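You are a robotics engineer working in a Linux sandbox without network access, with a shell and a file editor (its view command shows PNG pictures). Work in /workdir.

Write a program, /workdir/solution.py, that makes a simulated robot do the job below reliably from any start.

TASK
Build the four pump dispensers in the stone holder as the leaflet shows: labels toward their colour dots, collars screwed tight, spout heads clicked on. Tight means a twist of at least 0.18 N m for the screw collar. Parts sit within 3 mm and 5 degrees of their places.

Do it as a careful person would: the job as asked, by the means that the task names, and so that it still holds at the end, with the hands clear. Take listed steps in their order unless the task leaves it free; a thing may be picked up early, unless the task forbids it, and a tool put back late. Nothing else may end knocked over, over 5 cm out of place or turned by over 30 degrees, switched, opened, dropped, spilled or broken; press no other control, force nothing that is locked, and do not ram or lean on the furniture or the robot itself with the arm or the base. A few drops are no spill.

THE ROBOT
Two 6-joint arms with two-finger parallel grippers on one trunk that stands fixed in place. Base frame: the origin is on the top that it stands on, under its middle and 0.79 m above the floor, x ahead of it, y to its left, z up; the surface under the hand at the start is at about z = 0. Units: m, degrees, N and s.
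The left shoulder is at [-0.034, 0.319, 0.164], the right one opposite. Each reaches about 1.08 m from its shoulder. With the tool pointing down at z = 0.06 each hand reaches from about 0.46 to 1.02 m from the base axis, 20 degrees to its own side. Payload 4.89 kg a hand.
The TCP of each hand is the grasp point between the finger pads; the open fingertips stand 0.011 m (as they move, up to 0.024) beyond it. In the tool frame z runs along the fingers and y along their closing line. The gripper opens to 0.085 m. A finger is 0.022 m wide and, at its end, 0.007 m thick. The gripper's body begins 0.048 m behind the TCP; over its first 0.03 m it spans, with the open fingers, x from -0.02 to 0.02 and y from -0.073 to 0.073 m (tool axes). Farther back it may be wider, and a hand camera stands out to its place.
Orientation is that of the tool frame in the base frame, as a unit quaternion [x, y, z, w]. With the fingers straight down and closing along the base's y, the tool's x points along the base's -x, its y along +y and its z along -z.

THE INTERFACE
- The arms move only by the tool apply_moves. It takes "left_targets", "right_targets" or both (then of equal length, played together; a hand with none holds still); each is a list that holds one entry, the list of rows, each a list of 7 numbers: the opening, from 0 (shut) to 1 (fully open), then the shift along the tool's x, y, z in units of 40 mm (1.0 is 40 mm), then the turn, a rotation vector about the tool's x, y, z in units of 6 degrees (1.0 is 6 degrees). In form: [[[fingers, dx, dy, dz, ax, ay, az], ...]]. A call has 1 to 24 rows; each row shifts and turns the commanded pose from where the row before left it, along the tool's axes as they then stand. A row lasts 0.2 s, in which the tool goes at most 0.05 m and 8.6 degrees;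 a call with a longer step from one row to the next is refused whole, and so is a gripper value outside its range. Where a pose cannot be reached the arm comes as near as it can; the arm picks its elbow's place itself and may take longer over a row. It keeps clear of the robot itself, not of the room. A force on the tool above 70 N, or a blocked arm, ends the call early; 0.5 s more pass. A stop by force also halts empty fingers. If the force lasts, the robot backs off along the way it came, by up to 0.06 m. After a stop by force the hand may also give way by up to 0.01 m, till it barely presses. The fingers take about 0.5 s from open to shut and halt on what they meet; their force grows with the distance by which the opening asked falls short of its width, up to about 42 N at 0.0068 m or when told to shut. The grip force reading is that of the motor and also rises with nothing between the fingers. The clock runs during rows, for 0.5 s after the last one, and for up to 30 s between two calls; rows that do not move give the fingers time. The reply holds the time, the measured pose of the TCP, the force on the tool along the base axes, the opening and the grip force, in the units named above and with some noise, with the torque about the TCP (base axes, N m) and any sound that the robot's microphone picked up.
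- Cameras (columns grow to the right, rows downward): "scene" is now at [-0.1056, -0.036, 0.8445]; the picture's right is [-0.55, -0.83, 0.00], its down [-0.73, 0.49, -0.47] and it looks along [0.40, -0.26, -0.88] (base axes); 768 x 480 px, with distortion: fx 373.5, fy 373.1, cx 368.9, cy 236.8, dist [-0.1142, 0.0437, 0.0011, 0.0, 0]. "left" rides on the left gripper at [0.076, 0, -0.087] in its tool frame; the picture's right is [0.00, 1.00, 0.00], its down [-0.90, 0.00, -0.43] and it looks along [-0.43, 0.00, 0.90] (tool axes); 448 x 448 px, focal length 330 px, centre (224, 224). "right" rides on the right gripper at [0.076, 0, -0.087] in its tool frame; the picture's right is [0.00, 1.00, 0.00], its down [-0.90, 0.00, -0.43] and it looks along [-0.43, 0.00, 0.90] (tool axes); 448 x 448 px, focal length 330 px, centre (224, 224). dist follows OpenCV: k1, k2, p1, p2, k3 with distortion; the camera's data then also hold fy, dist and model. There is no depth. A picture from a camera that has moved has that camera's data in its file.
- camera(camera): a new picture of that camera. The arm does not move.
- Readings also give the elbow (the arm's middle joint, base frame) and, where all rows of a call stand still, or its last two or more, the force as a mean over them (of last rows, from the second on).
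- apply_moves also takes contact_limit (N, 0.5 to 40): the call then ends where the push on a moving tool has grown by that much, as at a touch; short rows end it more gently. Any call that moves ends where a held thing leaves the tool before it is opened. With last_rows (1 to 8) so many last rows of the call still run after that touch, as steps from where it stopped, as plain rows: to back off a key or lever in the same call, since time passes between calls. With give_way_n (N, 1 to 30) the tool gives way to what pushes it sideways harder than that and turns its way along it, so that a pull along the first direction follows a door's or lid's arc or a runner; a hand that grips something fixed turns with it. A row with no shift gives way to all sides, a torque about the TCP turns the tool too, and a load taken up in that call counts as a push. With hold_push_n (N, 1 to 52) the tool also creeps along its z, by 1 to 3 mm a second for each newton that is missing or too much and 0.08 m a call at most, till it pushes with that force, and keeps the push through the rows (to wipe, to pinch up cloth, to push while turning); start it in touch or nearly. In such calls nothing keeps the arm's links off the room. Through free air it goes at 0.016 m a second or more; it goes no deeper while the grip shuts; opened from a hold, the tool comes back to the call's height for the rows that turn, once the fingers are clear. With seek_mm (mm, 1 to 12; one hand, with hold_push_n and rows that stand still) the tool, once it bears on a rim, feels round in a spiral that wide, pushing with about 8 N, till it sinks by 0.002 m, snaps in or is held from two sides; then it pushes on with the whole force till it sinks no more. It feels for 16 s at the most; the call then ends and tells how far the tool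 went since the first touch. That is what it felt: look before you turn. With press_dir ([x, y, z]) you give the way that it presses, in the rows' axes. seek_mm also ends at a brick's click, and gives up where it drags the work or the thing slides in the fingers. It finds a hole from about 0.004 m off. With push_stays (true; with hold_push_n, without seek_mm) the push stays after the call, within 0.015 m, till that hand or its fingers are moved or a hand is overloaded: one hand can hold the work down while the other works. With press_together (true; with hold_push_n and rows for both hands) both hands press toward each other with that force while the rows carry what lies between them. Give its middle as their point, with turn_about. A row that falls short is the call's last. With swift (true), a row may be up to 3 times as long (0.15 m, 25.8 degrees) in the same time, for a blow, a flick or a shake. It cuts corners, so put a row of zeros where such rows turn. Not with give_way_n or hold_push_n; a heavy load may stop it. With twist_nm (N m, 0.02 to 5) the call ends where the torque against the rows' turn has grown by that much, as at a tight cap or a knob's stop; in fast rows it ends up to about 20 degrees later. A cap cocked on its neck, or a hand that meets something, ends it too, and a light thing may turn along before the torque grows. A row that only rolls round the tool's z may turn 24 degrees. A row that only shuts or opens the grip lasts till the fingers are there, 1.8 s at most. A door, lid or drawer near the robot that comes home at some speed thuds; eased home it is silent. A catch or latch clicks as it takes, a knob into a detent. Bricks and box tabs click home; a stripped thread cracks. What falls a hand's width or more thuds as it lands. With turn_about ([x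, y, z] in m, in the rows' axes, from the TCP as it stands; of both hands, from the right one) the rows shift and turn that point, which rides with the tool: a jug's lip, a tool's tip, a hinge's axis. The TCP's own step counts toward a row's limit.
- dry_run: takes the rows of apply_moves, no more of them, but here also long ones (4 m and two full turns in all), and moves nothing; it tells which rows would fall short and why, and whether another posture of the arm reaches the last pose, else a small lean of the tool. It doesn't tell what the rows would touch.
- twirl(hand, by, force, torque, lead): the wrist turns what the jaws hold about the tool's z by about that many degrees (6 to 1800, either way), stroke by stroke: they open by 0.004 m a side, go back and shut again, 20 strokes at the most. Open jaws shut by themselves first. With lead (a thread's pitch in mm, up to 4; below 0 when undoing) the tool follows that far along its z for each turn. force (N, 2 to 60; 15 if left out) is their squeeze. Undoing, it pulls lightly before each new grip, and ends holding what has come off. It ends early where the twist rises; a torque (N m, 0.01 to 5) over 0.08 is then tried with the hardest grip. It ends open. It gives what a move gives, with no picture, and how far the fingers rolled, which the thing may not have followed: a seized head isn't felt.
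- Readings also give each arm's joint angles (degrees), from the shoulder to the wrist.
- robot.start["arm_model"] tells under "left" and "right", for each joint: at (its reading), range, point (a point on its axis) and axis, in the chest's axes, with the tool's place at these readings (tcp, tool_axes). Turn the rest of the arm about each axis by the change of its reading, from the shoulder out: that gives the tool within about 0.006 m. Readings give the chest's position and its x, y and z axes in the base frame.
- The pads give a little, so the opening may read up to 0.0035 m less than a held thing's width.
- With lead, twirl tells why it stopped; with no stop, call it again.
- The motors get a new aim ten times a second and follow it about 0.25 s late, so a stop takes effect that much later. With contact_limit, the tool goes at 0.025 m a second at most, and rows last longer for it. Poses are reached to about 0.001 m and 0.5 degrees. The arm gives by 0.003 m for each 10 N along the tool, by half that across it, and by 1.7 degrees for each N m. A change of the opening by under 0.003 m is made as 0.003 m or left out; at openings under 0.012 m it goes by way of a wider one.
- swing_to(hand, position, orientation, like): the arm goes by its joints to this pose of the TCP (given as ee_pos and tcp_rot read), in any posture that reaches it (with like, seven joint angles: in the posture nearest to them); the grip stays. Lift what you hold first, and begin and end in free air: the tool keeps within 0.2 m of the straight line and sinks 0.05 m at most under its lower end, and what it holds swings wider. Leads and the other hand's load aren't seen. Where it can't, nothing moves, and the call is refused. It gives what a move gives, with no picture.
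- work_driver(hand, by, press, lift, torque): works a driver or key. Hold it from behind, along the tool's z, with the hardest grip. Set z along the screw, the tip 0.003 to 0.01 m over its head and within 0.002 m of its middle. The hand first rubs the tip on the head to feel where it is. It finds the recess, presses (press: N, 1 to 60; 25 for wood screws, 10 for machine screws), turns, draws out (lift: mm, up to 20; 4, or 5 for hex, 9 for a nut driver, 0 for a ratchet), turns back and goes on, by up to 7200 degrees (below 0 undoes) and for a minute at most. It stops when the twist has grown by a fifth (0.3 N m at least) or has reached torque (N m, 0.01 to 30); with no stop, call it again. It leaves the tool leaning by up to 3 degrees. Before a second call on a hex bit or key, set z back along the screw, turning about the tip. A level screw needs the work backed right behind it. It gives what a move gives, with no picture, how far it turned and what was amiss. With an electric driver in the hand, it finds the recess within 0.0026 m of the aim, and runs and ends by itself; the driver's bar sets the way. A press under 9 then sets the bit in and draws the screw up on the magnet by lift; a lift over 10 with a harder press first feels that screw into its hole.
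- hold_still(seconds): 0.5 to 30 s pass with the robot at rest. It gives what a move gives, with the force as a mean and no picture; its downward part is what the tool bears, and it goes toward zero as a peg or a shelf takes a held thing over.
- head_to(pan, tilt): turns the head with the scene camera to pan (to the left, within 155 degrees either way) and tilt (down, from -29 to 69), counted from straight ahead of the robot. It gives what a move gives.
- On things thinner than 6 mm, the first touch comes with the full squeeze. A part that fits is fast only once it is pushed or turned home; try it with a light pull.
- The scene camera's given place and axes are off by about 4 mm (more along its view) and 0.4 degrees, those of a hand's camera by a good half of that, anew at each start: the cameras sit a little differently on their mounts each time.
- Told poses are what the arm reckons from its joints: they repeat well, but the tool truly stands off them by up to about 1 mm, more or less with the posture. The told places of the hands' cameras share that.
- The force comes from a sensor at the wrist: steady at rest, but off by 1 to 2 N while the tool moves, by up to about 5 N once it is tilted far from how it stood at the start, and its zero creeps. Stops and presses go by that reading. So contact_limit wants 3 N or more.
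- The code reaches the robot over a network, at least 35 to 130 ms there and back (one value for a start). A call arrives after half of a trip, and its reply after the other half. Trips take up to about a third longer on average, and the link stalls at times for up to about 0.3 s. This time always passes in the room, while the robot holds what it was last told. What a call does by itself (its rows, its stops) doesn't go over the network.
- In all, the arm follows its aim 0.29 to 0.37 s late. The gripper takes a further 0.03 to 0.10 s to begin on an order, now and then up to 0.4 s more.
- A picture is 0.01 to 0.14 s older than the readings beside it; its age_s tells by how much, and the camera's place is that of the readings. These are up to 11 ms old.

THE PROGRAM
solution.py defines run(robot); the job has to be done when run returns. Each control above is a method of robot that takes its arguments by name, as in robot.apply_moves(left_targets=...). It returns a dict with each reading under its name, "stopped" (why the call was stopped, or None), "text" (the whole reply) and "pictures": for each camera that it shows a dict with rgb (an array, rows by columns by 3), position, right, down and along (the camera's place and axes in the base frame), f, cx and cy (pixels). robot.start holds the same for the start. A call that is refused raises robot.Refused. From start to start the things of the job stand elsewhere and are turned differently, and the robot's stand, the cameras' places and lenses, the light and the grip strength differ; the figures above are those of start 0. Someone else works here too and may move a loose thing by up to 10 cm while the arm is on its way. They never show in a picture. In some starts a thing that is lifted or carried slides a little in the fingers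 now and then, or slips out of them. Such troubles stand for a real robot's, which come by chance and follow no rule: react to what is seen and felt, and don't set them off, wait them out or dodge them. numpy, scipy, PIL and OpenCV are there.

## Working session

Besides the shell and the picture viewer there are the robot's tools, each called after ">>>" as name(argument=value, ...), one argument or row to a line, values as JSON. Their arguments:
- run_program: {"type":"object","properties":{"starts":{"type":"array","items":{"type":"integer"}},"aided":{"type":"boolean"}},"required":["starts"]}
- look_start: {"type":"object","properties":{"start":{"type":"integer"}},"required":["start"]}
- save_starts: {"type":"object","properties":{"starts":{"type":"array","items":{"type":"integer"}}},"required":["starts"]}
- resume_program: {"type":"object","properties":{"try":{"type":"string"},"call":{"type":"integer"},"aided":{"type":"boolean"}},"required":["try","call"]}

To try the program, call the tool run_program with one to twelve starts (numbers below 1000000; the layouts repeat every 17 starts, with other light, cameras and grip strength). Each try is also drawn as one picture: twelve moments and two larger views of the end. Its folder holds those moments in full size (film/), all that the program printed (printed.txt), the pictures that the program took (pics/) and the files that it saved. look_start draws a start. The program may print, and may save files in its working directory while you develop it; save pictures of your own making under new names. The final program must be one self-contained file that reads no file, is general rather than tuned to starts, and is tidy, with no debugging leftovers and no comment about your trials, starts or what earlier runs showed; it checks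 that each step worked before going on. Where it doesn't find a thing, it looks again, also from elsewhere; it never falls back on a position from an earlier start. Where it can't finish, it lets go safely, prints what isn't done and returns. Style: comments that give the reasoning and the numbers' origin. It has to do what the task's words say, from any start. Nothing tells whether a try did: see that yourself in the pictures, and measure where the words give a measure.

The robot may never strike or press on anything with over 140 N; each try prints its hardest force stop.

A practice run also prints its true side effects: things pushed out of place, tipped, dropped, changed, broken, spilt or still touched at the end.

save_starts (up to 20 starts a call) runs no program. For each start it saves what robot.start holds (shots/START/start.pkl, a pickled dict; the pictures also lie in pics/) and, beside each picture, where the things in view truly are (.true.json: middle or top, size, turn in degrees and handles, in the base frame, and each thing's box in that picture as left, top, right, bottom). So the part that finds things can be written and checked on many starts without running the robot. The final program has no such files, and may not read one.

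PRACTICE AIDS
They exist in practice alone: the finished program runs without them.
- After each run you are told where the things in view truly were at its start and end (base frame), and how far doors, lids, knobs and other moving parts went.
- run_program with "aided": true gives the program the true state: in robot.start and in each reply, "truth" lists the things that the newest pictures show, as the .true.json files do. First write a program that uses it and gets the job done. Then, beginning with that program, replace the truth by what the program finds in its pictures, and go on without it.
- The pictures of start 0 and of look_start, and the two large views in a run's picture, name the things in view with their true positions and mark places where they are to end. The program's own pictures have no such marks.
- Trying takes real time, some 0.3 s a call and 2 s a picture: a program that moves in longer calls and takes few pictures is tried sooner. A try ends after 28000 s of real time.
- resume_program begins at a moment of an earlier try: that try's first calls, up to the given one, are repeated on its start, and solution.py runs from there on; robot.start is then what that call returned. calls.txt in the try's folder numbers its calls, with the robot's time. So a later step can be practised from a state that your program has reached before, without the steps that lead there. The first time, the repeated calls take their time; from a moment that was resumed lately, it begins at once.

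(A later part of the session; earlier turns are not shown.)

```bash
cd /workdir; cat src/c_things.py
```

```text
# ---------------------------------------------------------------------------------------------
# The parts of the set, as measured in close pictures (m). Each has its origin in the middle of
# its foot, z up, and its front (dots, label, spout) toward its own -y.
# ---------------------------------------------------------------------------------------------
POCKET_X = (-0.102, -0.034, 0.034, 0.102)
POCKET_FLOOR, HOLDER_TOP, DOT_Y = 0.010, 0.032, -0.033
HEIGHT = {"holder": HOLDER_TOP, "bottle": 0.093, "pump": 0.102, "collar": 0.017, "head": 0.020}
# Height of a part's foot over the bottle's foot when it is home.
HOME = {"bottle": 0.0, "pump": 0.023, "collar": 0.081, "head": 0.1125}
UNSCREWED = 0.0085                             # how much higher a collar lies before it is screwed on
STEPS = ("bottle", "pump", "collar", "head")   # the leaflet's order
ROUND = ("pump", "collar")
# Width between the pads, opening to come down with, and the height over the part's foot that the
# pads stay above: a bottle is held by its upper body, a pump by the boss over its flange.
GRIP = {"bottle": (0.044, 0.060, 0.048), "pump": (0.0135, 0.034, 0.0735),
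        "collar": (0.030, 0.046, 0.003), "head": (0.020, 0.036, 0.003)}
TRAY = 0.006                                   # height of a tray's floor
AXIS = (0, 0)


def ring(radius, z, middle=AXIS):
    """A circle on a level face: a hole's rim or a dot."""
    return post(middle, radius, z, z), "t"


# Each shape is a list of blocks, with those of their edges that show in a picture:
# t the top rim, o only so much of it as is outline, b the bottom rim, s the outline of the sides.
SHAPES = {
    "holder": [(block(AXIS, 0.140, 0.043, HOLDER_TOP, 0, 0.005, 0), "t")]
              + [(block((x, 0), 0.0246, 0.0246, HOLDER_TOP, 0, 0.008, HOLDER_TOP), "t") for x in POCKET_X]
              + [ring(0.0058, HOLDER_TOP, (x, DOT_Y)) for x in POCKET_X],
    "bottle": [(block(AXIS, 0.0218, 0.0218, 0.074, 0, 0.0058, 0), "bs"),
               (block(AXIS, 0.0211, 0.0211, 0.076, 0, 0.007, 0.074), "o"),
               (post(AXIS, 0.0111, 0.093, 0.076), "t"), ring(0.0089, 0.093)],
    "pump": [(post(AXIS, 0.0025, 0.036, 0), "bs"), (post(AXIS, 0.005, 0.0455, 0.036), ""),        # tube, cone
             (post(AXIS, 0.0074, 0.0693, 0.0455), "bs"), (post(AXIS, 0.0116, 0.072, 0.0693), "tb"),   # body, flange
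             (post(AXIS, 0.0067, 0.0826, 0.072), "os"),                                           # boss
             (post(AXIS, 0.004, 0.100, 0.0826), "s"), (post(AXIS, 0.0033, 0.1017, 0.100), "o")],  # stem
    "collar": [(post(AXIS, 0.0151, 0.0142, 0), "obs"), (post(AXIS, 0.01425, 0.017, 0.0142), "t"),
               ring(0.0073, 0.017), ring(0.012, 0)],
    "head": [(post(AXIS, 0.0099, 0.019, 0.001), "s"), (post(AXIS, 0.0091, 0.020, 0.019), "t"),
             (post(AXIS, 0.0091, 0.001, 0), "b"), ring(0.0045, 0),
             (block((0, -0.0197), 0.0036, 0.0102, 0.018, 0, 0.001, 0.0135), "obs")],
    # The light grey sides of the two open finger pads, in the tool's frame.
    "pads": [(block((0.011, y), 0.00005, 0.00255, 0.0078, 0, 0, -0.0263), "tbs") for y in (-0.04685, 0.04685)]}
# Balls (x, y, z, radius) that cover a part that is carried or lies on its side.
BALLS = {"bottle": [(x, y, z, 0.019) for x in (-0.008, 0.008) for y in (-0.008, 0.008) for z in (0.019, 0.05)],
         "pump": [(0, 0, z, r) for z, r in ((0.003, 0.003), (0.014, 0.005), (0.028, 0.006), (0.045, 0.009), (0.065, 0.012))],
         "collar": [(0, 0, 0.015, 0.017)],
         "head": [(0, 0, 0.012, 0.012), (0, -0.022, 0.014, 0.009)]}


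@functools.lru_cache(None)
def outline(solid):
    """Points around a block, a millimetre apart or 120 in all, the outward directions there, and
    the closed line that they lie on."""
    x, y, _, _, half_x, half_y, corner, _, _ = solid
    angle = np.radians(np.add.outer([0, 90, 180, 270], np.linspace(0, 90, 10)).ravel())
    centres = np.repeat([[1, 1], [-1, 1], [-1, -1], [1, -1]], 10, 0) * [half_x - corner, half_y - corner]
    loop = centres + corner * np.column_stack([np.cos(angle), np.sin(angle)]) + [x, y]
    loop, angle = np.vstack([loop, loop[:1]]), np.append(angle, 2 * np.pi)
    length = np.append(0, np.cumsum(np.linalg.norm(np.diff(loop, axis=0), axis=1)))
    count = min(int(length[-1] / 0.001) + 1, 120)
    marks = (np.arange(count) + 0.5) * length[-1] / count
    angle, zero = np.interp(marks, length, angle), np.zeros(count)
    return (np.column_stack([np.interp(marks, length, c) for c in loop.T] + [zero]),
            np.column_stack([np.cos(angle), np.sin(angle), zero]), loop)


def pinch_depth(kind):
    """How far beyond the TCP the pads pinch a part: 6 mm from their tips."""
    return fingertip(GRIP[kind][0]) - 0.006


def hand_shape(width):
    """What the hand's camera sees of the fingers, in the tool's frame."""
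    tip, half, shape = fingertip(width), width / 2, []
    for side in (-1, 1):
        shape += [(block((0, side * (half + 0.0037)), 0.011, 0.0037, tip - 0.001, 0, 0, tip - 0.0375), ""),
                  (block((0, side * (half + 0.011)), 0.007, 0.004, tip - 0.009, 0, 0, tip - 0.040), ""),
                  (block((0, side * (half + 0.030)), 0.014, 0.026, tip - 0.039, 0, 0, -0.080), "")]
    return shape + [(block(AXIS, 0.020, 0.040, -0.054, 0, 0, -0.080), "")]


class Thing:
    def __init__(self, kind, p, yaw=0.0, axes=None):
        self.kind, self.p = kind, np.array(p, float)
        self.axes = turn("z", yaw) if axes is None else axes
        self.pocket = None              # of a part that is in the holder, or is to go there
        self.colour = None              # of a bottle
        self.faced = kind != "bottle"   # whether we know which side is its front
        self.shape = SHAPES.get(kind)
        self.fallen = False             # unless it plainly stands on the bench, a tray or the rack
        self.barred = ()                # headings at which the fingers met something beside it
        self.score = 0.0                # the share of its edges that the pictures showed

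    @property
    def yaw(self):
        return bearing(self.axes[:, 0])

    @property
    def upright(self):
        return self.axes[2, 2] > 0.97

    @property
    def lying(self):
        return abs(self.axes[2, 2]) < 0.97

    @property
    def direction(self):
        """Its yaw if it stands; else the bearing of its axis, or of a bottle's most upright side."""
        if self.lying and self.kind == "bottle":
            return bearing(self.axes[:, abs(self.axes[2, :2]).argmin()]) + 90
        return bearing(self.axes[:, 2]) if self.lying else self.yaw

    @property
    def heights(self):
        corners = np.vstack([outline(b)[0] + z * UP for b, _ in SHAPES[self.kind] for z in b[7:]])
        return self.p[2] + corners @ self.axes[2]

    @property
    def floor(self):
        return self.heights.min()

    @property
    def middle(self):
        return self.at(0, 0, HEIGHT.get(self.kind, 0) / 2)

    def at(self, x, y, z):
        return self.p + self.axes @ (x, y, z)

    def moved(self, p, axes):
        """A copy of this thing in another pose."""
        other = copy.copy(self)
        other.p, other.axes = np.array(p, float), axes
        return other

    def turned(self, swing=np.eye(3), shift=0.0):
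        """A copy, turned about its middle and shifted."""
        return self.moved(self.middle + shift + swing @ (self.p - self.middle), swing @ self.axes)

    def levelled(self):
        """A copy, tipped onto the nearest face that it can rest on."""
        up = self.axes[2]
        sides = np.vstack([np.eye(3)[:2], -np.eye(3)[:2]]) if self.kind == "bottle" else [unit(up * [1, 1, 0]), -UP]
        faces = np.vstack([UP, sides])[self.kind == "pump":]
        return self.turned(Rotation.align_vectors(UP, self.axes @ faces[(faces @ up).argmax()])[0].as_matrix())

    def carried_by(self, p, axes):
        """From a tool's frame to the room."""
        return self.moved(p + axes @ self.p, axes @ self.axes)

    def seen_from(self, p, axes):
        """From the room to a tool's frame."""
        return self.moved(axes.T @ (self.p - p), axes.T @ self.axes)

    def depth(self, points):
        """How deep these points lie inside it; below 0 outside."""
        return -distances((points - self.p) @ self.axes, [b for b, _ in self.shape if b[8] > b[7]])

    def overlaps(self, other):
        """Whether the two would stand in one another."""
        return other.depth(np.array([self.middle, self.at(0, 0, 0.85 * HEIGHT[self.kind])])).max() > -0.005

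    def blocks(self):
        """The room that it takes."""
        if not self.upright:
            balls = [(self.at(x, y, z), r) for x, y, z, r in BALLS[self.kind]]
            return [post(p, r, p[2] + r) for p, r in balls]
        return [block(self.at(x, y, 0), half_x, half_y, self.p[2] + top, self.yaw, corner, self.p[2] + bottom)
                for (x, y, _, _, half_x, half_y, corner, bottom, top), _ in self.shape if top > bottom]


def rest_poses(kind, fallen=False):
    """The ways in which a thing stands, or all those in which it may rest after a fall, with its
    middle over the origin. Its floor is put halfway between the bench and a tray."""
    # Tilt, turn about its own axis, height of its middle, and the turn after which it looks the same.
    ways = {"holder": [(0, 0, 0.013, 180)],
            "bottle": [(0, 0, 0.0465, 90), (90, 0, 0.022, 360)],
            "pump": [(0, 0, 0.057, 1), (82.5, 0, 0.009, 360), (104, 0, 0.0165, 360)],   # on its tube or its stem
            "collar": [(0, 0, 0.0085, 1), (180, 0, 0.0085, 1), (90, 0, 0.015, 180)],
            "head": [(0, 0, 0.010, 360), (180, 0, 0.010, 360), (90, 78, 0.010, 360), (90, -78, 0.010, 360)]}[kind]
    poses = []
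    for tilt, roll, height, span in ways if fallen else ways[:1]:
        for yaw in np.arange(0, span, 4 if kind == "holder" else 5 if kind == "pump" else 10):
            axes = turn("z", yaw) @ turn("x", tilt) @ turn("z", roll)
            poses.append(Thing(kind, (height + TRAY / 2) * UP - HEIGHT[kind] / 2 * axes[:, 2], axes=axes))
            poses[-1].fallen = fallen
            if kind == "pump" and tilt == 0:   # the rack hides its tube
                poses[-1].shape = SHAPES[kind][2:]
    return poses


def any_poses(kind):
    """A part turned every way, with its middle at the origin; a long one in finer steps."""
    count, rolls = {"bottle": (160, (0, 30, 60)), "pump": (400, (0,)), "collar": (90, (0,)), "head": (50, range(0, 360, 30))}[kind]
    k, rolls = grid(np.arange(count), rolls)
    tilts = np.degrees(np.arccos(1 - 2 * k / (count - 1)))   # a spiral that covers the sphere evenly
    poses = [Thing(kind, -HEIGHT[kind] / 2 * axes[:, 2], axes=axes) for axes in turn("z", 137.5 * k) @ turn("x", tilts) @ turn("z", rolls)]
    for pose in poses:
        pose.fallen = True
    return [pose for pose in poses if kind != "bottle" or pose.axes[2, 2] > -0.6]
```

```bash
cd /workdir; cat src/d_eyes.py
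```

```text
# ---------------------------------------------------------------------------------------------
# Seeing. A part is found and measured by laying the edges of its shape over those of pictures.
# ---------------------------------------------------------------------------------------------
CAMERA_PLACE = np.array([0.076, 0.0, -0.087])                              # as given, tool frame
CAMERA_AXES = turn("y", -25.5) @ np.array([[0, -1, 0], [1, 0, 0], [0, 0, 1.0]])   # right, down, along
# A thing is there if this share of its edges is. Clutter mimics a small shape more easily than a big one.
SURE = {"holder": 0.3, "bottle": 0.45, "pump": 0.48, "collar": 0.48, "head": 0.48}
CLEAR_EDGE = 0.06   # change of brightness per pixel, as a share of it, that counts as a full edge
# Spots on each thing that are dark or pale in any light: holes, black and white plastic, stone.
TONES = {"holder": ("pale", [(x, y, HOLDER_TOP) for x in (-0.068, 0, 0.068) for y in (-0.03, 0.03)]),
         "bottle": ("dark", [(0, 0, 0.093)]), "pump": ("pale", [(0, 0, 0.072), (0, 0, 0.095)]),
         "collar": ("dark", [(0, 0, 0.015)]), "head": ("dark", [(0, 0, 0.012), (0, -0.022, 0.016)])}
SIGHT = np.append([0.0015, 0.003, 0.005, 0.008], np.arange(0.012, 0.16, 0.005))   # steps along a ray


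def shape_edges(shape, eye):
    """Points on the edges of a shape as seen from the eye, and the edges' directions."""
    points, directions = [], []
    for solid, shown in shape:
        around, outward, loop = outline(solid)
        bottom, top = solid[7:]
        facing = ((eye - around) * outward).sum(1) > 0
        for letter, z, part in (("t", top, np.s_[:]), ("b", bottom, np.s_[:]), ("o", top, facing != (eye[2] > top))):
            if letter in shown:
                points.append(around[part] + z * UP)
                directions.append(np.cross(UP, outward[part]))
        if "s" in shown and facing.any():
            off = wrap(bearing(loop - eye[:2]) - bearing(solid[:2] - eye[:2]))
            heights = np.arange(bottom + 0.001, top - 0.0005, 0.001)
            for x, y in loop[[off.argmin(), off.argmax()]]:
                points.append([x, y, 0] + np.outer(heights, UP))
                directions.append(np.tile(UP, (len(heights), 1)))
    return np.vstack(points), np.vstack(directions)


class View:
    """What a hand's camera has in sight from p; hand lists the fingers and their load."""

    def __init__(self, data, p, axes, hand):
        self.f, self.centre, self.size = data["f"], np.array([data["cx"], data["cy"]]), len(data["rgb"])
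        self.p, self.axes, self.hand = p, axes, hand

    def project(self, points):
        v = (points - self.p) @ self.axes
        return self.centre - 0.5 + self.f * v[..., :2] / np.maximum(v[..., 2:], 0.01)

    def pixels(self, points):
        """Rows and columns; what lies outside the picture comes to its border, which is not free."""
        pixels = np.rint(self.project(points)).clip(0, self.size - 1).astype(int)
        return pixels[..., 1], pixels[..., 0]

    def faces(self, thing):
        """Whether the thing is in the picture or near its border."""
        return abs(self.project(thing.middle) - self.centre).max() < 0.75 * self.size

    def shows(self, points, things, framed=True):
        """Which of the points lie in the picture with none of the things in front of them."""
        pixels = self.project(points)
        shown = ((pixels > 4) & (pixels < self.size - 5)).all(-1) | (not framed)
        sight = unit(self.p - points)
        far = shown & framed & (np.linalg.norm(self.p - points, axis=-1) > 0.24)   # their rays end before the hand
        if far.any():
            shown[far] = self.free[self.pixels(points[far])]
        for thing in things:
            if shown.any():
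                ray = points[shown, None] + SIGHT[:, None] * sight[shown, None]
                shown[shown] = thing.depth(ray).max(-1) < 0.0002
        return shown

    def free(self):
        """Where the camera sees past the hand, worked out for squares of four pixels."""
        v, u = grid(*[np.arange(2.0, self.size, 4)] * 2)
        rays = unit(np.column_stack([u - self.centre[0], v - self.centre[1], 0 * u + self.f])) @ self.axes.T
        return self.shows(self.p + 0.19 * rays, self.hand).reshape(self.size // 4, -1).repeat(4, 0).repeat(4, 1)

    def edges(self, thing, others, spacing=2.0, framed=True):
        """The thing's edge points in sight, about so many pixels apart, and their normals in
        the picture."""
        points, directions = shape_edges(thing.shape, (self.p - thing.p) @ thing.axes)
        points, directions = thing.p + points @ thing.axes.T, directions @ thing.axes.T
        pixels = self.project(points)
        steps = np.minimum(np.linalg.norm(np.diff(pixels, axis=0), axis=1), spacing)
        keep = np.diff(np.append(0, np.cumsum(steps)) // spacing, prepend=-1) > 0
        keep[keep] = self.shows(points[keep], [thing] + near(thing, others), framed)
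        # Rims that are seen edge-on fall onto one line, which is to count once.
        keep = np.flatnonzero(keep)[np.unique(pixels[keep] // spacing @ [1, 10000], return_index=True)[1]]
        along = unit(self.project(points[keep] + 0.0001 * directions[keep]) - pixels[keep])
        return points[keep], along[:, ::-1] * [1, -1]


class Picture(View):
    def __init__(self, data, p, axes, hand):
        super().__init__(data, p, axes, hand)
        self.rgb = data["rgb"].astype(np.float32)
        smooth = cv2.GaussianBlur(self.rgb, (0, 0), 0.7)
        self.slopes = [cv2.Scharr(smooth, -1, *d, scale=1 / 32) for d in ((1, 0), (0, 1))]
        # Edges are judged against the brightness around them; the added share keeps grain out.
        self.level = cv2.GaussianBlur(self.rgb.mean(-1), (0, 0), 3) + 0.25 * np.median(self.rgb.mean(-1)) + 4
        self.maps = {}

    def bench(self):
        """How bright the bench is, which fills most of the picture."""
        return np.median(self.rgb.max(-1)[self.free])

    def tones(self):
        """Where the picture is dark and where it is pale."""
        smooth = cv2.blur(self.rgb, (3, 3))
        most, least = smooth.max(-1), smooth.min(-1)
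        return {"dark": minimum_filter(most, 5) < 0.65 * self.bench,
                "pale": maximum_filter((least > 0.6 * self.bench) & (least > 0.65 * most), 5)}

    @staticmethod
    def sample(image, pixels, smooth=cv2.INTER_LINEAR):
        flat = pixels.reshape(len(pixels), -1, 2).astype(np.float32)
        values = cv2.remap(image, flat, None, smooth, borderMode=cv2.BORDER_REPLICATE)
        return values.reshape(pixels.shape[:-1] + image.shape[2:])

    @staticmethod
    def strength(dx, dy, nx, ny):
        """How strongly the colours change along a normal, and along it only."""
        size = lambda v: np.sqrt((v * v).mean(-1))
        return size(dx * nx + dy * ny) - 0.7 * size(dx * ny - dy * nx)

    def without(self, things):
        """A copy in which the edges of these things are wiped out, so that they mislead no search."""
        keep = np.ones(self.rgb.shape[:2], np.float32)
        for thing in (t for t in things if t.kind in SHAPES and self.faces(t)):
            keep[self.pixels(self.edges(thing, things, 1.0)[0])] = 0
        other = copy.copy(self)
        other.slopes, other.maps = [slope * minimum_filter(keep, 4)[..., None] for slope in self.slopes], {}
        return other

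    def edge_maps(self, slack):
        """For eight directions, how clear an edge there is within so many pixels."""
        if slack not in self.maps:
            angles = np.arange(8, dtype=np.float32) * np.pi / 8
            maps = np.array([self.strength(*self.slopes, np.cos(a), np.sin(a)) / self.level for a in angles])
            maps = maximum_filter(np.clip(maps / CLEAR_EDGE, 0, 1), (1, 2 * slack + 1, 2 * slack + 1))
            self.maps[slack] = maps - 0.5 * np.roll(maps, 4, 0)   # print has edges every way
        return self.maps[slack]

    def nearest_edges(self, points, normals, reach):
        """For each point, the offset (pixels) along its normal to the best edge, and how clear it is."""
        offsets = np.arange(-reach, reach + 0.1, 0.25)
        pixels = self.project(points)
        line = pixels[:, None] + offsets[:, None] * normals[:, None]
        dx, dy = (self.sample(slope, line, cv2.INTER_CUBIC) for slope in self.slopes)
        strength = self.strength(dx, dy, normals[:, None, :1], normals[:, None, 1:])
        strength = strength / self.sample(self.level, pixels)[:, None] / CLEAR_EDGE
        before, here, after = strength[:, :-2], strength[:, 1:-1], strength[:, 2:]
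        peaks = np.where((here >= before) & (here > after), np.maximum(here, 0), 0)
        best = np.arange(len(points)), (np.sqrt(peaks) * (1 - 0.6 * (offsets[1:-1] / reach) ** 2)).argmax(1)
        bend = np.maximum(2 * here[best] - before[best] - after[best], 1e-6)
        between = np.clip(0.5 * (after[best] - before[best]) / bend, -0.5, 0.5)
        return offsets[1:-1][best[1]] + 0.25 * between, np.minimum(peaks[best], 1)

    def share_of(self, thing, others):
        """The share of the thing's edges that the picture shows where they should be, and how many
        points that rests on. Their worst direction counts half: a straight line fits anything."""
        points, normals = self.edges(thing, others + self.hand)
        if len(points) < 12:
            return 0.0, 0
        offsets, clear = self.nearest_edges(points, normals, 2.5)
        found = clear * (abs(offsets) < 1.25)
        across = np.cos(np.radians(bearing(normals)[:, None] - np.arange(0, 180, 15))) ** 4
        return np.sqrt(found.mean() * (found @ across / (across.sum(0) + 0.5)).min()), len(points)

    def colours_at(self, points, thing, others):
        """The colours of those points on a thing that are in sight."""
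        return self.rgb[self.pixels(points[self.shows(points, [thing] + near(thing, others) + self.hand)])]


def near(thing, others):
    """Those of the others that are near enough to hide some of the thing."""
    span = lambda t: 0.14 if t.kind in ("holder", "rack", "hand") else 0.07
    return [t for t in others if np.linalg.norm((t.p - thing.p)[:2]) < span(t) + span(thing)]


def fit(thing, pictures, others, spread, frame=np.eye(3), pivot=None, reaches=(3, 2.5, 2, 1.5, 1.5)):
    """The thing, moved till its edges lie on those in the pictures. spread tells how far off it
    may be: three shifts (m) and three turns (degrees) along the frame's axes. An edge is looked
    for within reach (pixels), which narrows from round to round."""
    spread = np.append(spread[:3], np.radians(spread[3:]))
    pivot = thing.middle if pivot is None else pivot
    change, first = np.zeros(6), thing
    for reach in reaches:
        slopes, offsets, weights = [], [], []
        for picture in pictures:
            points, normals = picture.edges(thing, others + picture.hand)
            if len(points):
                offset, clear = picture.nearest_edges(points, normals, reach)
                arms = points - pivot - frame @ change[:3]
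                moves = [np.broadcast_to(a, arms.shape) for a in frame.T] + [np.cross(a, arms) for a in frame.T]
                shifts = picture.project(points + 1e-5 * np.array(moves)) - picture.project(points)
                slopes.append((shifts * normals).sum(-1).T / 1e-5)
                offsets.append(offset)
                weights.append(clear)
        if sum(map(len, offsets)) < 12:
            return None
        slopes, offsets, clear = np.vstack(slopes) * spread, np.concatenate(offsets), np.concatenate(weights)
        step, prior = np.zeros(6), change / np.maximum(spread, 1e-9)
        for _ in range(6):   # neighbouring points err alike: four of them weigh as one of 0.5 pixels
            weight = clear / (1 + ((offsets - slopes @ step) / (0.4 * reach)) ** 2) ** 2
            step = np.linalg.solve(slopes.T * weight @ slopes + np.eye(6), slopes.T @ (weight * offsets) - prior)
        change = change + step * spread
        swing = Rotation.from_rotvec(frame @ change[3:]).as_matrix()
        thing = first.moved(pivot + frame @ change[:3] + swing @ (first.p - pivot), swing @ first.axes)
    shares, counts = np.array([picture.share_of(thing, others) for picture in pictures]).T
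    thing.score = shares @ counts / max(counts.sum(), 1)
    return thing


def match(thing, pictures, others, shifts, slack, held=False):
    """How well the pictures show the thing, give or take slack (m), at each of these shifts from
    where it is; from 0 to 1."""
    found, looked, most = np.zeros(len(shifts)), 0, 12
    for picture in (picture for picture in pictures if picture.faces(thing)):
        blur = int(np.clip(np.rint(slack * picture.f / np.linalg.norm(thing.middle - picture.p) - 0.5), 1, 5))
        points, normals = picture.edges(thing, others + picture.hand * held, 1.5 + blur, framed=False)
        v, u = picture.pixels(points + shifts[:, None])
        shown = np.ones(v.shape, bool) if held else picture.free[v, u]
        directions = np.rint(bearing(normals) / 22.5).astype(int) % 8
        found += (picture.edge_maps(blur)[directions, v, u] * shown).sum(1)
        looked, most = looked + shown.sum(1), max(most, len(points))
    return found / np.maximum(looked, 0.7 * most)   # a glimpse of a corner is not enough


def has_tones(thing, picture, shifts):
    """Whether the picture shows the thing's place, at each shift, and is as dark or pale there
    as the thing would make it."""
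    tone, spots = TONES[thing.kind]
    if thing.kind in ("bottle", "collar") and thing.lying:   # its dark hole only shows from above
        return picture.free[picture.pixels(thing.middle + shifts)]
    pixels = [picture.pixels(thing.at(*spot) + shifts) for spot in spots]
    shown, fits = np.array([picture.free[at] for at in pixels]), np.array([picture.tones[tone][at] for at in pixels])
    return (shown.mean(0) > 0.7) & (fits | ~shown).all(0)


def settle_on(thing, pictures, others, height=0.003):
    """The thing, fitted as one that rests on something. Round things keep their yaw."""
    tilt, yaw = 8 * thing.fallen, 6 * (thing.fallen or thing.kind not in ROUND)
    return fit(thing, [picture for picture in pictures if picture.faces(thing)], others,
               [0.004, 0.004, height * (thing.kind != "holder"), tilt, tilt, yaw], reaches=(5, 3.5, 2.5, 2, 1.5, 1.5))


def lattice(low, high, step):
    """Points a step apart between two corners; on the bench if these have no height."""
    return np.column_stack(grid(*[np.arange(a, b, step) for a, b in zip(low, high)], *[[0.0]] * (3 - len(low))))


def search(poses, pictures, others, places, step, count):
    """Up to count things that have one of the poses, shifted to one of the places, which are a
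    step apart; the clearest first."""
    solid = [t for t in others if (poses[0].kind, t.kind) != ("collar", "pump")]   # a collar may be round a pump
    places = places[distances(places + np.mean([pose.middle for pose in poses], 0), [b for t in solid for b in t.blocks()]) > 0.003]
    cells = (places - places.min(0, initial=1)) // [0.09, 0.09, 0.06] @ [10000, 100, 1]   # over a cell, a thing looks much the same
    guesses = []
    for pose in poses:
        likely = np.any([has_tones(pose, picture, places) for picture in pictures], 0)
        for cell in np.unique(cells[likely]):
            here = places[likely & (cells == cell)]
            scores = match(pose.turned(shift=here.mean(0)), pictures, [], here - here.mean(0), 0.7 * step)
            for _ in range(3):
                guesses += [(scores.max(), pose, here[scores.argmax()])] * int(scores.max() > 0.15)
                scores = scores * (np.linalg.norm(here - here[scores.argmax()], axis=1) > 0.02)
    # The best guesses are fitted; many at one place count less, to leave room for other places.
    guesses = sorted(guesses, key=lambda guess: -guess[0])[:1000]
    middles = np.reshape([pose.middle + shift for _, pose, shift in guesses], (-1, 3))
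    rivals = np.tril(np.linalg.norm(middles - middles[:, None], axis=-1) < 0.012).sum(1)
    order = np.argsort(0.08 * rivals - [score for score, _, _ in guesses])[:4 * count + 8 + 12 * poses[0].fallen]
    fits = (settle_on(guesses[i][1].turned(shift=guesses[i][2]), pictures, others) for i in order)
    found = []
    for thing in sorted(filter(None, fits), key=lambda t: -t.score):
        if len(found) < count and not any(thing.overlaps(t) for t in solid + found):
            thing = settle_on(thing, pictures, others + found)   # those found so far may hide some of it
            if thing and thing.score > SURE[thing.kind] and any(has_tones(thing, picture, np.zeros(3)) for picture in pictures):
                found.append(thing)
    return found


def measure(thing, pictures, others):
    """The thing as the pictures show it, if the last of them has it within about 10 mm of where
    it is thought to be; else None. A part in the holder has less play, and a known height."""
    fitted = thing.pocket is not None
    steps = 0.0015 * (np.arange(-3, 4) if fitted else np.arange(-6, 7))
    shifts = np.column_stack(grid(steps, steps, [0.0]))
    turns = ([0, -2, 2] if thing.kind == "holder" else np.arange(-24, 25, 6) if thing.kind == "head" else
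             [0] if fitted or (thing.kind in ROUND and not thing.lying) else [0, -8, 8])
    guesses = []
    for guess in (thing.turned(turn("z", angle)) for angle in turns):
        scores = match(guess, pictures[-1:], others, shifts, 0.001) - 5 * np.linalg.norm(shifts, axis=1)
        guesses.append((scores.max(), guess.turned(shift=shifts[scores.argmax()])))
    height = 0 if fitted else 0.001 if thing.fallen else 0.003
    fits = [settle_on(guess, pictures, others, height) for _, guess in sorted(guesses, key=lambda g: -g[0])[:3]]
    seen = max(filter(None, fits), key=lambda t: t.score, default=None)
    if not seen or pictures[-1].share_of(seen, others)[0] < SURE[thing.kind]:
        return None
    if fitted or thing.fallen or thing.kind == "holder":
        return seen
    # Pictures tell the distance less well than a known floor does. Pumps hang 3 mm over their tray.
    floors = np.array([TRAY + 0.003] if thing.kind == "pump" else [0, TRAY])
    drop, sight = floors[abs(floors - seen.floor).argmin()] - seen.floor, seen.middle - pictures[-1].p
    return settle_on(seen.turned(shift=sight * drop / sight[2]), pictures, others, 0)


def in_hand(load, picture, carried):
    """The load, in the tool's frame, as it sits in the fingers; None if it isn't seen there. From
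    one side, lower and farther off look much alike. So its place along the pads is measured while
    it still stands on its floor; once carried, it is taken to slide down or to turn between them."""
    tool = picture.hand[0]
    thing, bare = load.carried_by(tool.p, tool.axes), copy.copy(picture)
    bare.hand = [tool]
    pads, along = tool.p + pinch_depth(load.kind) * tool.axes[:, 2], np.cross(tool.axes[:, 1], UP)
    spread = ([0.0004, 0.001, 0.002] if carried else [0.002, 0.001, 0.0003]) + [0.7, 1.5, 2 * (load.kind not in ROUND)]
    fitted = lambda guess: fit(guess, [bare], [], spread, np.column_stack([along, np.cross(UP, along), UP]), pads)
    x, y, down = grid(np.arange(-0.003, 0.0031, 0.001), [-0.001, 0, 0.001], np.arange(-0.006, 0.03, 0.001) * carried)
    shifts = np.unique(np.outer(x, along) + np.outer(y, tool.axes[:, 1]) - np.outer(down, UP), axis=0)
    guesses = {}

    def try_out(tilt, spin):
        swing = Rotation.from_rotvec(tilt * tool.axes[:, 1], degrees=True).as_matrix()
        guess = thing.moved(pads + swing @ (thing.p - pads), swing @ thing.axes @ turn("z", spin))
        scores = match(guess, [bare], [], shifts, 0.0006, held=True) - 40 * np.linalg.norm(shifts[:, :2], axis=1)
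        guesses[tilt, spin] = scores.max() - 0.004 * abs(tilt) - 0.001 * abs(spin), guess.turned(shift=shifts[scores.argmax()])

    ranked = lambda: sorted(guesses, key=lambda angles: -guesses[angles][0])
    for spin in range(-48, 49, 4) if load.kind == "head" else [0]:   # its spout is a lever to spin it by
        try_out(0, spin)
    spin = ranked()[0][1]
    for tilt in range(-24, 25, 3) if carried else []:
        try_out(tilt, spin)
    seen = fitted(thing)
    for angles in ranked()[:3]:
        other = fitted(guesses[angles][1])
        if other and (not seen or other.score > seen.score + 0.08):
            seen = other
    return seen.seen_from(tool.p, tool.axes) if seen and seen.score > 0.35 else None


def hue(colours):
    """A colour by its ratios, which light changes little, and only a quarter of its brightness."""
    level = np.log(np.median(colours, 0) + 8)
    return level - 0.75 * level.mean()


def read_dots(holder, pictures, others):
    """Turns the holder's front to the side with the dots, and gives their colours."""
    readings = []
    for side in (holder, holder.turned(turn("z", 180))):
        patch = np.column_stack(grid([-0.002, 0, 0.002], [-0.002, 0, 0.002], [0])) @ side.axes.T
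        colours = [np.vstack([picture.colours_at(side.at(x, DOT_Y, HOLDER_TOP) + patch, side, others) for picture in pictures])
                   for x in POCKET_X]
        if min(map(len, colours)) >= 5:
            hues = np.array([hue(c) for c in colours])
            readings.append((hues.std(0).sum(), side.axes, hues))
    variety, axes, hues = max(readings, key=lambda reading: reading[0], default=(0, None, None))
    if variety < 0.4:   # bare stone is much the same all along
        return None
    holder.axes = axes
    return hues


def label_on(side, picture, others):
    """How clearly the picture shows white paper on a bottle's front: a label gives over 1.5, bare
    plastic under 1.25 in light or shade. NaN if that side is not in sight."""
    patch = lambda *heights: side.p + np.column_stack(grid(np.linspace(-0.012, 0.012, 7), [-0.022], heights)) @ side.axes.T
    label, above, below = (picture.colours_at(points, side, others) for points in
                           (patch(*np.linspace(0.036, 0.060, 9)), patch(0.070, 0.072), patch(0.021, 0.024)))
    if unit(picture.p - side.at(0, -0.022, 0.05)) @ -side.axes[:, 1] < 0.25 or len(label) < 30 or len(above) < 6:
        return np.nan
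    paper = np.percentile(label, 70, axis=0) + 8   # between the lines of print
    plastic = np.max([np.median(strip, 0) + 8 for strip in (above, below) if len(strip) >= 6], 0)
    return min((paper / plastic).max(), 2) * paper.min() / picture.bench


def read_bottle(bottle, pictures, others):
    """Notes the bottle's colour, and turns its front to the side that bears the label."""
    sides = [bottle.moved(bottle.p, bottle.axes @ turn("z", 90 * k)) for k in range(4)]
    shoulder = np.column_stack(grid(np.linspace(-0.014, 0.014, 7), [-0.015, -0.017], [0.0762]))
    body = np.vstack([picture.colours_at(side.p + shoulder @ side.axes.T, side, others) for side in sides for picture in pictures])
    labels = np.ma.median(np.ma.masked_invalid([[label_on(side, picture, others) for side in sides] for picture in pictures]), 0).filled(0)
    if len(body) > 10 and labels.max() > 1.4 and labels.max() > 1.3 * np.sort(labels)[-2]:
        bottle.axes, bottle.colour, bottle.faced = sides[labels.argmax()].axes, hue(body), True


class Camera:
    """The camera on a hand."""

    def __init__(self, arm):
        self.arm, self.data = arm, arm.robot.start["pictures"][arm.hand]
        self.place, self.axes, self.score = CAMERA_PLACE, CAMERA_AXES, 0.5
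        self.calibrate()

    def calibrate(self):
        """Finds how the camera truly sits on its mount, from a picture of the open fingers. It is
        said to be off by about 2 mm and 0.25 degrees."""
        if self.score > 0.8 or self.arm.width < Arm.FULL - 0.001:
            return
        picture, pads = Picture(self.data, CAMERA_PLACE, CAMERA_AXES, []), Thing("pads", (0, 0, 0))
        shifts = np.column_stack(grid(*[np.arange(-0.008, 0.0081, 0.0007)] * 3))
        pads.p = shifts[match(pads, [picture], [], shifts, 0.0005, held=True).argmax()]
        pads = fit(pads, [picture], [], [0.004] * 3 + [0.35] * 3, pivot=pads.p + CAMERA_PLACE)
        if pads and pads.score > self.score:
            self.place, self.axes, self.score = pads.axes.T @ (CAMERA_PLACE - pads.p), pads.axes.T @ CAMERA_AXES, pads.score

    def view(self, p, axes, kind=View):
        """What it has in sight with the tool in this pose."""
        hand = Thing("hand", p, axes=axes)
        hand.shape = hand_shape(self.arm.width)
        load = [self.arm.load.carried_by(p, axes)] if self.arm.load else []
        return kind(self.data, p + axes @ self.place, axes @ self.axes, [hand] + load)

    def take(self):
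        self.data = self.arm.robot.camera(camera=self.arm.hand)["pictures"][self.arm.hand]
        self.calibrate()
        # The picture's own axes have more digits than the reading of the tool's.
        told = np.column_stack([self.data[name] for name in ("right", "down", "along")])
        return self.view(self.arm.p, Rotation.from_matrix(told @ CAMERA_AXES.T).as_matrix(), Picture)
```

```bash
cd /workdir; sed -n 1,250p src/e_job.py
```

```text
# ---------------------------------------------------------------------------------------------
# What stands where, and which hand can take it where.
# ---------------------------------------------------------------------------------------------
HOVER_LOOSE, HOVER_FITTED = 0.128, 0.160   # heights for a carried part: over the rack, over the heads
LEANS = np.array([0.0, 15, 25, 35, 45])
# A quarter turn of a part on the bench takes the tool from one of these leans to the other.
# They leave the camera and the wrist equally far, about 0.025 m, over the bench.
TURNING_LEANS = (50.0, -40.0)


def pad_reach(axes, direction):
    """How far the pads, 22 mm wide, stand out in a direction from where they pinch."""
    return 0.006 * (axes[..., 2] @ direction) + 0.011 * abs(axes[..., 0] @ direction)


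def grips(thing):
    """The headings and leans at which a part may be taken, and what each costs."""
    small, other_way = thing.kind in ("collar", "head"), []   # the other way, a part can be moved but not stood up
    if thing.lying:   # across its axis, or by its ends
        sides, other_way = [0.0, 180], [90.0, 270] * small
    elif thing.kind in ROUND:
        sides = np.arange(0.0, 360, 10)
    elif thing.kind == "bottle":   # by two opposite sides
        sides = np.arange(0.0, 360, 90)
    elif thing.upright:   # across its spout, or nearly so
        sides = np.add.outer([90.0, 270], [-12, 0, 12]).ravel()
    else:   # with its spout on the bench, it is free all round
        sides, other_way = [90.0, 270], np.add.outer([0.0, 180], [-40, -20, 0, 20, 40]).ravel()
    leans = np.union1d(-LEANS[:3], LEANS) if thing.fallen else LEANS if thing.kind in ROUND else LEANS[:3]
    sides, leans = grid(np.append(sides, other_way), leans)
    headings = thing.direction + sides
    costs = 0.6 * abs(wrap(sides, 90)) * (thing.kind == "head") + 150 * np.isin(sides, other_way)
    for barred in thing.barred:
        costs = costs + 200 * (abs(wrap(headings - barred, 180)) < 35)
    return headings, leans, costs


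def grip_pose(thing, heading, lean):
    """The tool's pose on a part that rests."""
    axes, axis, low = pointing(heading, lean), thing.axes[:, 2], GRIP[thing.kind][2]
    lowest = thing.floor + pad_reach(axes, -UP)   # with the pads' tips on its floor
    if not thing.lying:
        low += 0.005 * (thing.kind == "head" and not thing.upright)   # over its spout
        pinch = thing.middle + np.multiply.outer(lowest + low - thing.middle[2], axis / axis[2])
    else:   # a pump by its boss, a head short of its spout, the others in their middle
        reach = pad_reach(axes, -axis)
        along = {"pump": low + reach, "head": 0.012 - pad_reach(axes, axis)}.get(thing.kind, HEIGHT[thing.kind] / 2 + 0 * reach)
        pinch = thing.p + np.multiply.outer(along, axis)
        pinch[..., 2] = np.maximum(pinch[..., 2], lowest + 0.003)
    return pinch - pinch_depth(thing.kind) * axes[..., 2], axes


def by_ends(load):
    return abs(load.axes[1, 2]) > 0.7


def gripped(thing, p, axes):
    """A part in the tool's frame, once the fingers have centred it and laid it flat against the pads."""
    load = thing.seen_from(p, axes)
    across = load.axes[1] * ([0, 0, 1] if by_ends(load) else [1, 1, 0])   # the closing line in the part's frame
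    if thing.kind == "bottle":
        across = across * (abs(across) == abs(across).max())
    load = load.turned(Rotation.align_vectors([0, 1, 0], load.axes @ unit(across))[0].as_matrix())
    return load.turned(shift=-load.middle * [0, 1, 0])


def can_tip(load, axes):
    """Whether a quarter turn about the closing line brings a load nearer to standing. A head that
    is held along its spout can only be laid on its top: the spout would be in the fingers' way."""
    thing = load.carried_by(0, axes)
    return not thing.upright and not by_ends(load) and (thing.lying or load.kind != "head" or abs(load.axes[1, 1]) < 0.7)


def holding(load, goal):
    """The tool's pose that puts its load where the goal is."""
    axes = goal.axes @ load.axes.T
    return goal.p - axes @ load.p, axes


def heading_of(axes):
    return bearing(np.cross(UP, axes[..., 1]))


def hover_rise(thing):
    """How far a part has to be lifted from its place before it can travel."""
    return max((HOVER_LOOSE if thing.pocket is None and thing.floor < 0.03 else HOVER_FITTED) - thing.floor, 0.03)


def hover(hand, thing, p, axes):
    return inverse(hand, p + hover_rise(thing) * UP, axes)


def tool_balls(width, load=None):
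    balls = [(*load.at(x, y, z), r) for x, y, z, r in BALLS[load.kind]] if load else []
    return np.vstack([hand_balls(width)] + balls)


def needs_turning(thing):
    """A pump goes into its bottle straight from where it lies; other parts are stood up first."""
    return thing.fallen and thing.kind != "pump"


class Plan:
    """Which hand takes which part with which grip, and where it puts it."""

    def __init__(self, cost, hand, thing, heading, lean, goal):
        self.cost, self.hand, self.thing, self.heading, self.lean, self.goal = cost, hand, thing, heading, lean, goal
        self.load = gripped(thing, *grip_pose(thing, heading, lean))


class Bench:
    def __init__(self, robot):
        self.robot = robot
        self.arms = {hand: Arm(robot, hand) for hand in OTHER}
        self.room = Room(robot.start["pictures"]["scene"]["position"])
        self.hand = "left"                    # the one that is out; the other one is parked
        self.holder, self.rack, self.dots = None, None, None
        self.strip = None                     # from y to y: between rack and bottles nothing foreign lies
        self.loose = []                       # parts that are still to be fitted
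        self.built = [{} for _ in POCKET_X]   # the parts in each pocket, by kind
        self.tight = [False] * len(POCKET_X)

    def things(self, but=None):
        fitted = [part for parts in self.built for part in parts.values()]
        return [t for t in self.loose + fitted + [self.holder, self.rack] if t not in (None, but)]

    def blocks(self, but=None):
        """All that is known to be in the way, but for a part and what it goes onto."""
        spared = lambda t: t is but or (but is not None and but.pocket is not None and t.pocket == but.pocket)
        return [b for thing in self.things() if not spared(thing) for b in thing.blocks()]

    def home(self, kind, pocket):
        """A part as it is to end."""
        part = Thing(kind, self.holder.at(POCKET_X[pocket], 0, POCKET_FLOOR + HOME[kind]), self.holder.yaw)
        part.pocket, part.faced = pocket, True
        return part

    def open_pockets(self, kind):
        """The pockets that are ready for this kind of part. Those near the right arm's base come
        last, as what stands there is in the way of its shoulder."""
        ready = [k for k, parts in enumerate(self.built)
                 if len(parts) == STEPS.index(kind) and (kind != "head" or self.tight[k])]
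        return sorted(ready, key=lambda k: -np.linalg.norm((self.home(kind, k).p - SHOULDER)[:2]))

    def goals(self, kind, pocket):
        """The ways in which a part may go home: a round one turned at will."""
        home = self.home(kind, pocket)
        return [home.turned(turn("z", yaw)) for yaw in range(0, 360 if kind in ROUND else 1, 10)]

    def column_costs(self, hand, thing, p, axes, opening, level=CLUTTER):
        """What it costs to go straight down to each of these poses on a part; infinite where it
        can't be done."""
        rise = hover_rise(thing) * np.array([0, 0.1, 0.25, 0.5, 0.75, 1])
        q = inverse(hand, p[:, None] + rise[:, None] * UP, axes[:, None])
        balls, other, blocks = hand_balls(opening), PARKED[OTHER[hand]], self.blocks(thing)
        if level < CLUTTER:
            blocks += [block((0, y + side), 2, 1, CLUTTER) for y, side in zip(self.strip, (-1, 1))]
        leeway = self.room.leeway(hand, q[:, 0], balls, blocks, other, level)
        ok = leeway > 0
        leeway[ok] = np.minimum(self.room.leeway(hand, q[ok], balls, blocks, other, level).min(-1),
                                self.room.leeway(hand, q[ok, -1], balls, blocks, other) + 0.004)
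        # Room for the fingers counts most, then an upright tool, then joints far from their ends.
        lean = np.degrees(np.arccos(np.clip(-axes[:, 2, 2], -1, 1)))
        strain = np.maximum(abs(q[..., 5]).max(-1) - 140, 0) + np.maximum(30 - q[..., 2].min(-1), 0)
        cost = 2500 * np.maximum(0.008 - leeway, 0) + 0.4 * lean + 0.2 * strain + 0.02 * abs(q[:, 0, 5])
        return np.where(leeway > 0, cost, np.inf)

    def plans(self, hand, thing, goals):
        """For each grip that this hand can get on the part, the best of the goals: these are the
        part in one place, turned in several ways."""
        width, opening, _ = GRIP[thing.kind]
        headings, leans, costs = grips(thing)
        costs = costs + self.column_costs(hand, thing, *grip_pose(thing, headings, leans), opening)
        usable = [i for i in np.argsort(costs) if np.isfinite(costs[i])]
        if thing.kind in ROUND and not thing.lying:   # one heading is as good as another for what follows
            usable = {leans[i]: i for i in usable[::-1]}.values()
        plans = []
        for i in usable:
            plan = Plan(costs[i], hand, thing, headings[i], leans[i], None)
            p, axes = (np.array(values) for values in zip(*(holding(plan.load, goal) for goal in goals)))
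            there = self.column_costs(hand, goals[0], p, axes, width + 0.010)
            for lean in TURNING_LEANS if needs_turning(thing) and not goals[0].upright else ():
                low = pointing(heading_of(axes), lean)
                pinch = goals[0].middle + (goals[0].floor + 0.015 - goals[0].middle[2]) * UP
                there = there + self.column_costs(hand, goals[0], pinch - 0.018 * low[..., 2], low, opening, RIM)
            plan.cost, plan.goal = plan.cost + there.min(), goals[there.argmin()]
            plans += [plan] * int(np.isfinite(plan.cost))
        return plans

    def passable(self, plan):
        """Whether the arm gets to the part, on to its goal, and back to its parking place."""
        hand, thing, empty = plan.hand, plan.thing, hand_balls(Arm.FULL)
        stops = [self.arms[hand].q, hover(hand, thing, *holding(plan.load, thing)),
                 hover(hand, plan.goal, *holding(plan.load, plan.goal)), PARKED[hand]]
        legs = [(empty, self.blocks()), (tool_balls(GRIP[thing.kind][0], plan.load), self.blocks(thing)),
                (empty, self.blocks(thing) + plan.goal.blocks())]
        return all(self.room.path(hand, a, b, balls, blocks, PARKED[OTHER[hand]]) is not None
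                   for a, b, (balls, blocks) in zip(stops, stops[1:], legs))

    def best(self, plans):
        """The cheapest plan that is passable, or None. Changing hands costs extra."""
        plans = sorted(plans, key=lambda plan: plan.cost + 8 * (plan.hand != self.hand))
        for hand in dict.fromkeys(plan.hand for plan in plans):
            for plan in [plan for plan in plans if plan.hand == hand][:8]:
                if self.passable(plan):
                    return plan
        return None

    def choose(self, options):
        """The best plan for any of these pairs of a part and its goals, or None."""
        return self.best(plan for thing, goals in options for hand in self.arms for plan in self.plans(hand, thing, goals))


# ---------------------------------------------------------------------------------------------
# Getting about and looking.
# ---------------------------------------------------------------------------------------------
# Where the things of the job are laid out: from the robot's foot to the leaflet, within the hands' reach.
LAID_OUT = (0.07, -0.75), (0.475, 0.33)
ROLLED = (-0.10, -0.85), (0.53, 0.55)   # how far a fallen part may roll and still be got at


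class Scout(Bench):
    def __init__(self, robot):
        super().__init__(robot)
        self.cameras = {hand: Camera(arm) for hand, arm in self.arms.items()}

    def travel(self, arm, goal, opening=None):
        """Takes the arm to a posture, over and around everything."""
        for _ in range(3):
            balls = tool_balls(max(arm.width, opening or 0), arm.load)
            path = self.room.path(arm.hand, arm.q, goal, balls, self.blocks(), self.arms[OTHER[arm.hand]].q)
            if path is None:
                raise Trouble(f"the {arm.hand} arm finds no clear way")
            arm.follow(path, opening)
            if np.linalg.norm(arm.p - forward(arm.hand, goal)[0][7]) < 0.015 and abs(arm.q - goal).max() < 6:
                return
        raise Trouble(f"the {arm.hand} arm did not arrive")

    def park(self, hand):
        if abs(self.arms[hand].q - PARKED[hand]).max() > 6:
            self.travel(self.arms[hand], PARKED[hand])

    def use(self, hand):
        """Parks the other arm and returns this one."""
        self.park(OTHER[hand])
        self.hand = hand
        return self.arms[hand]
```

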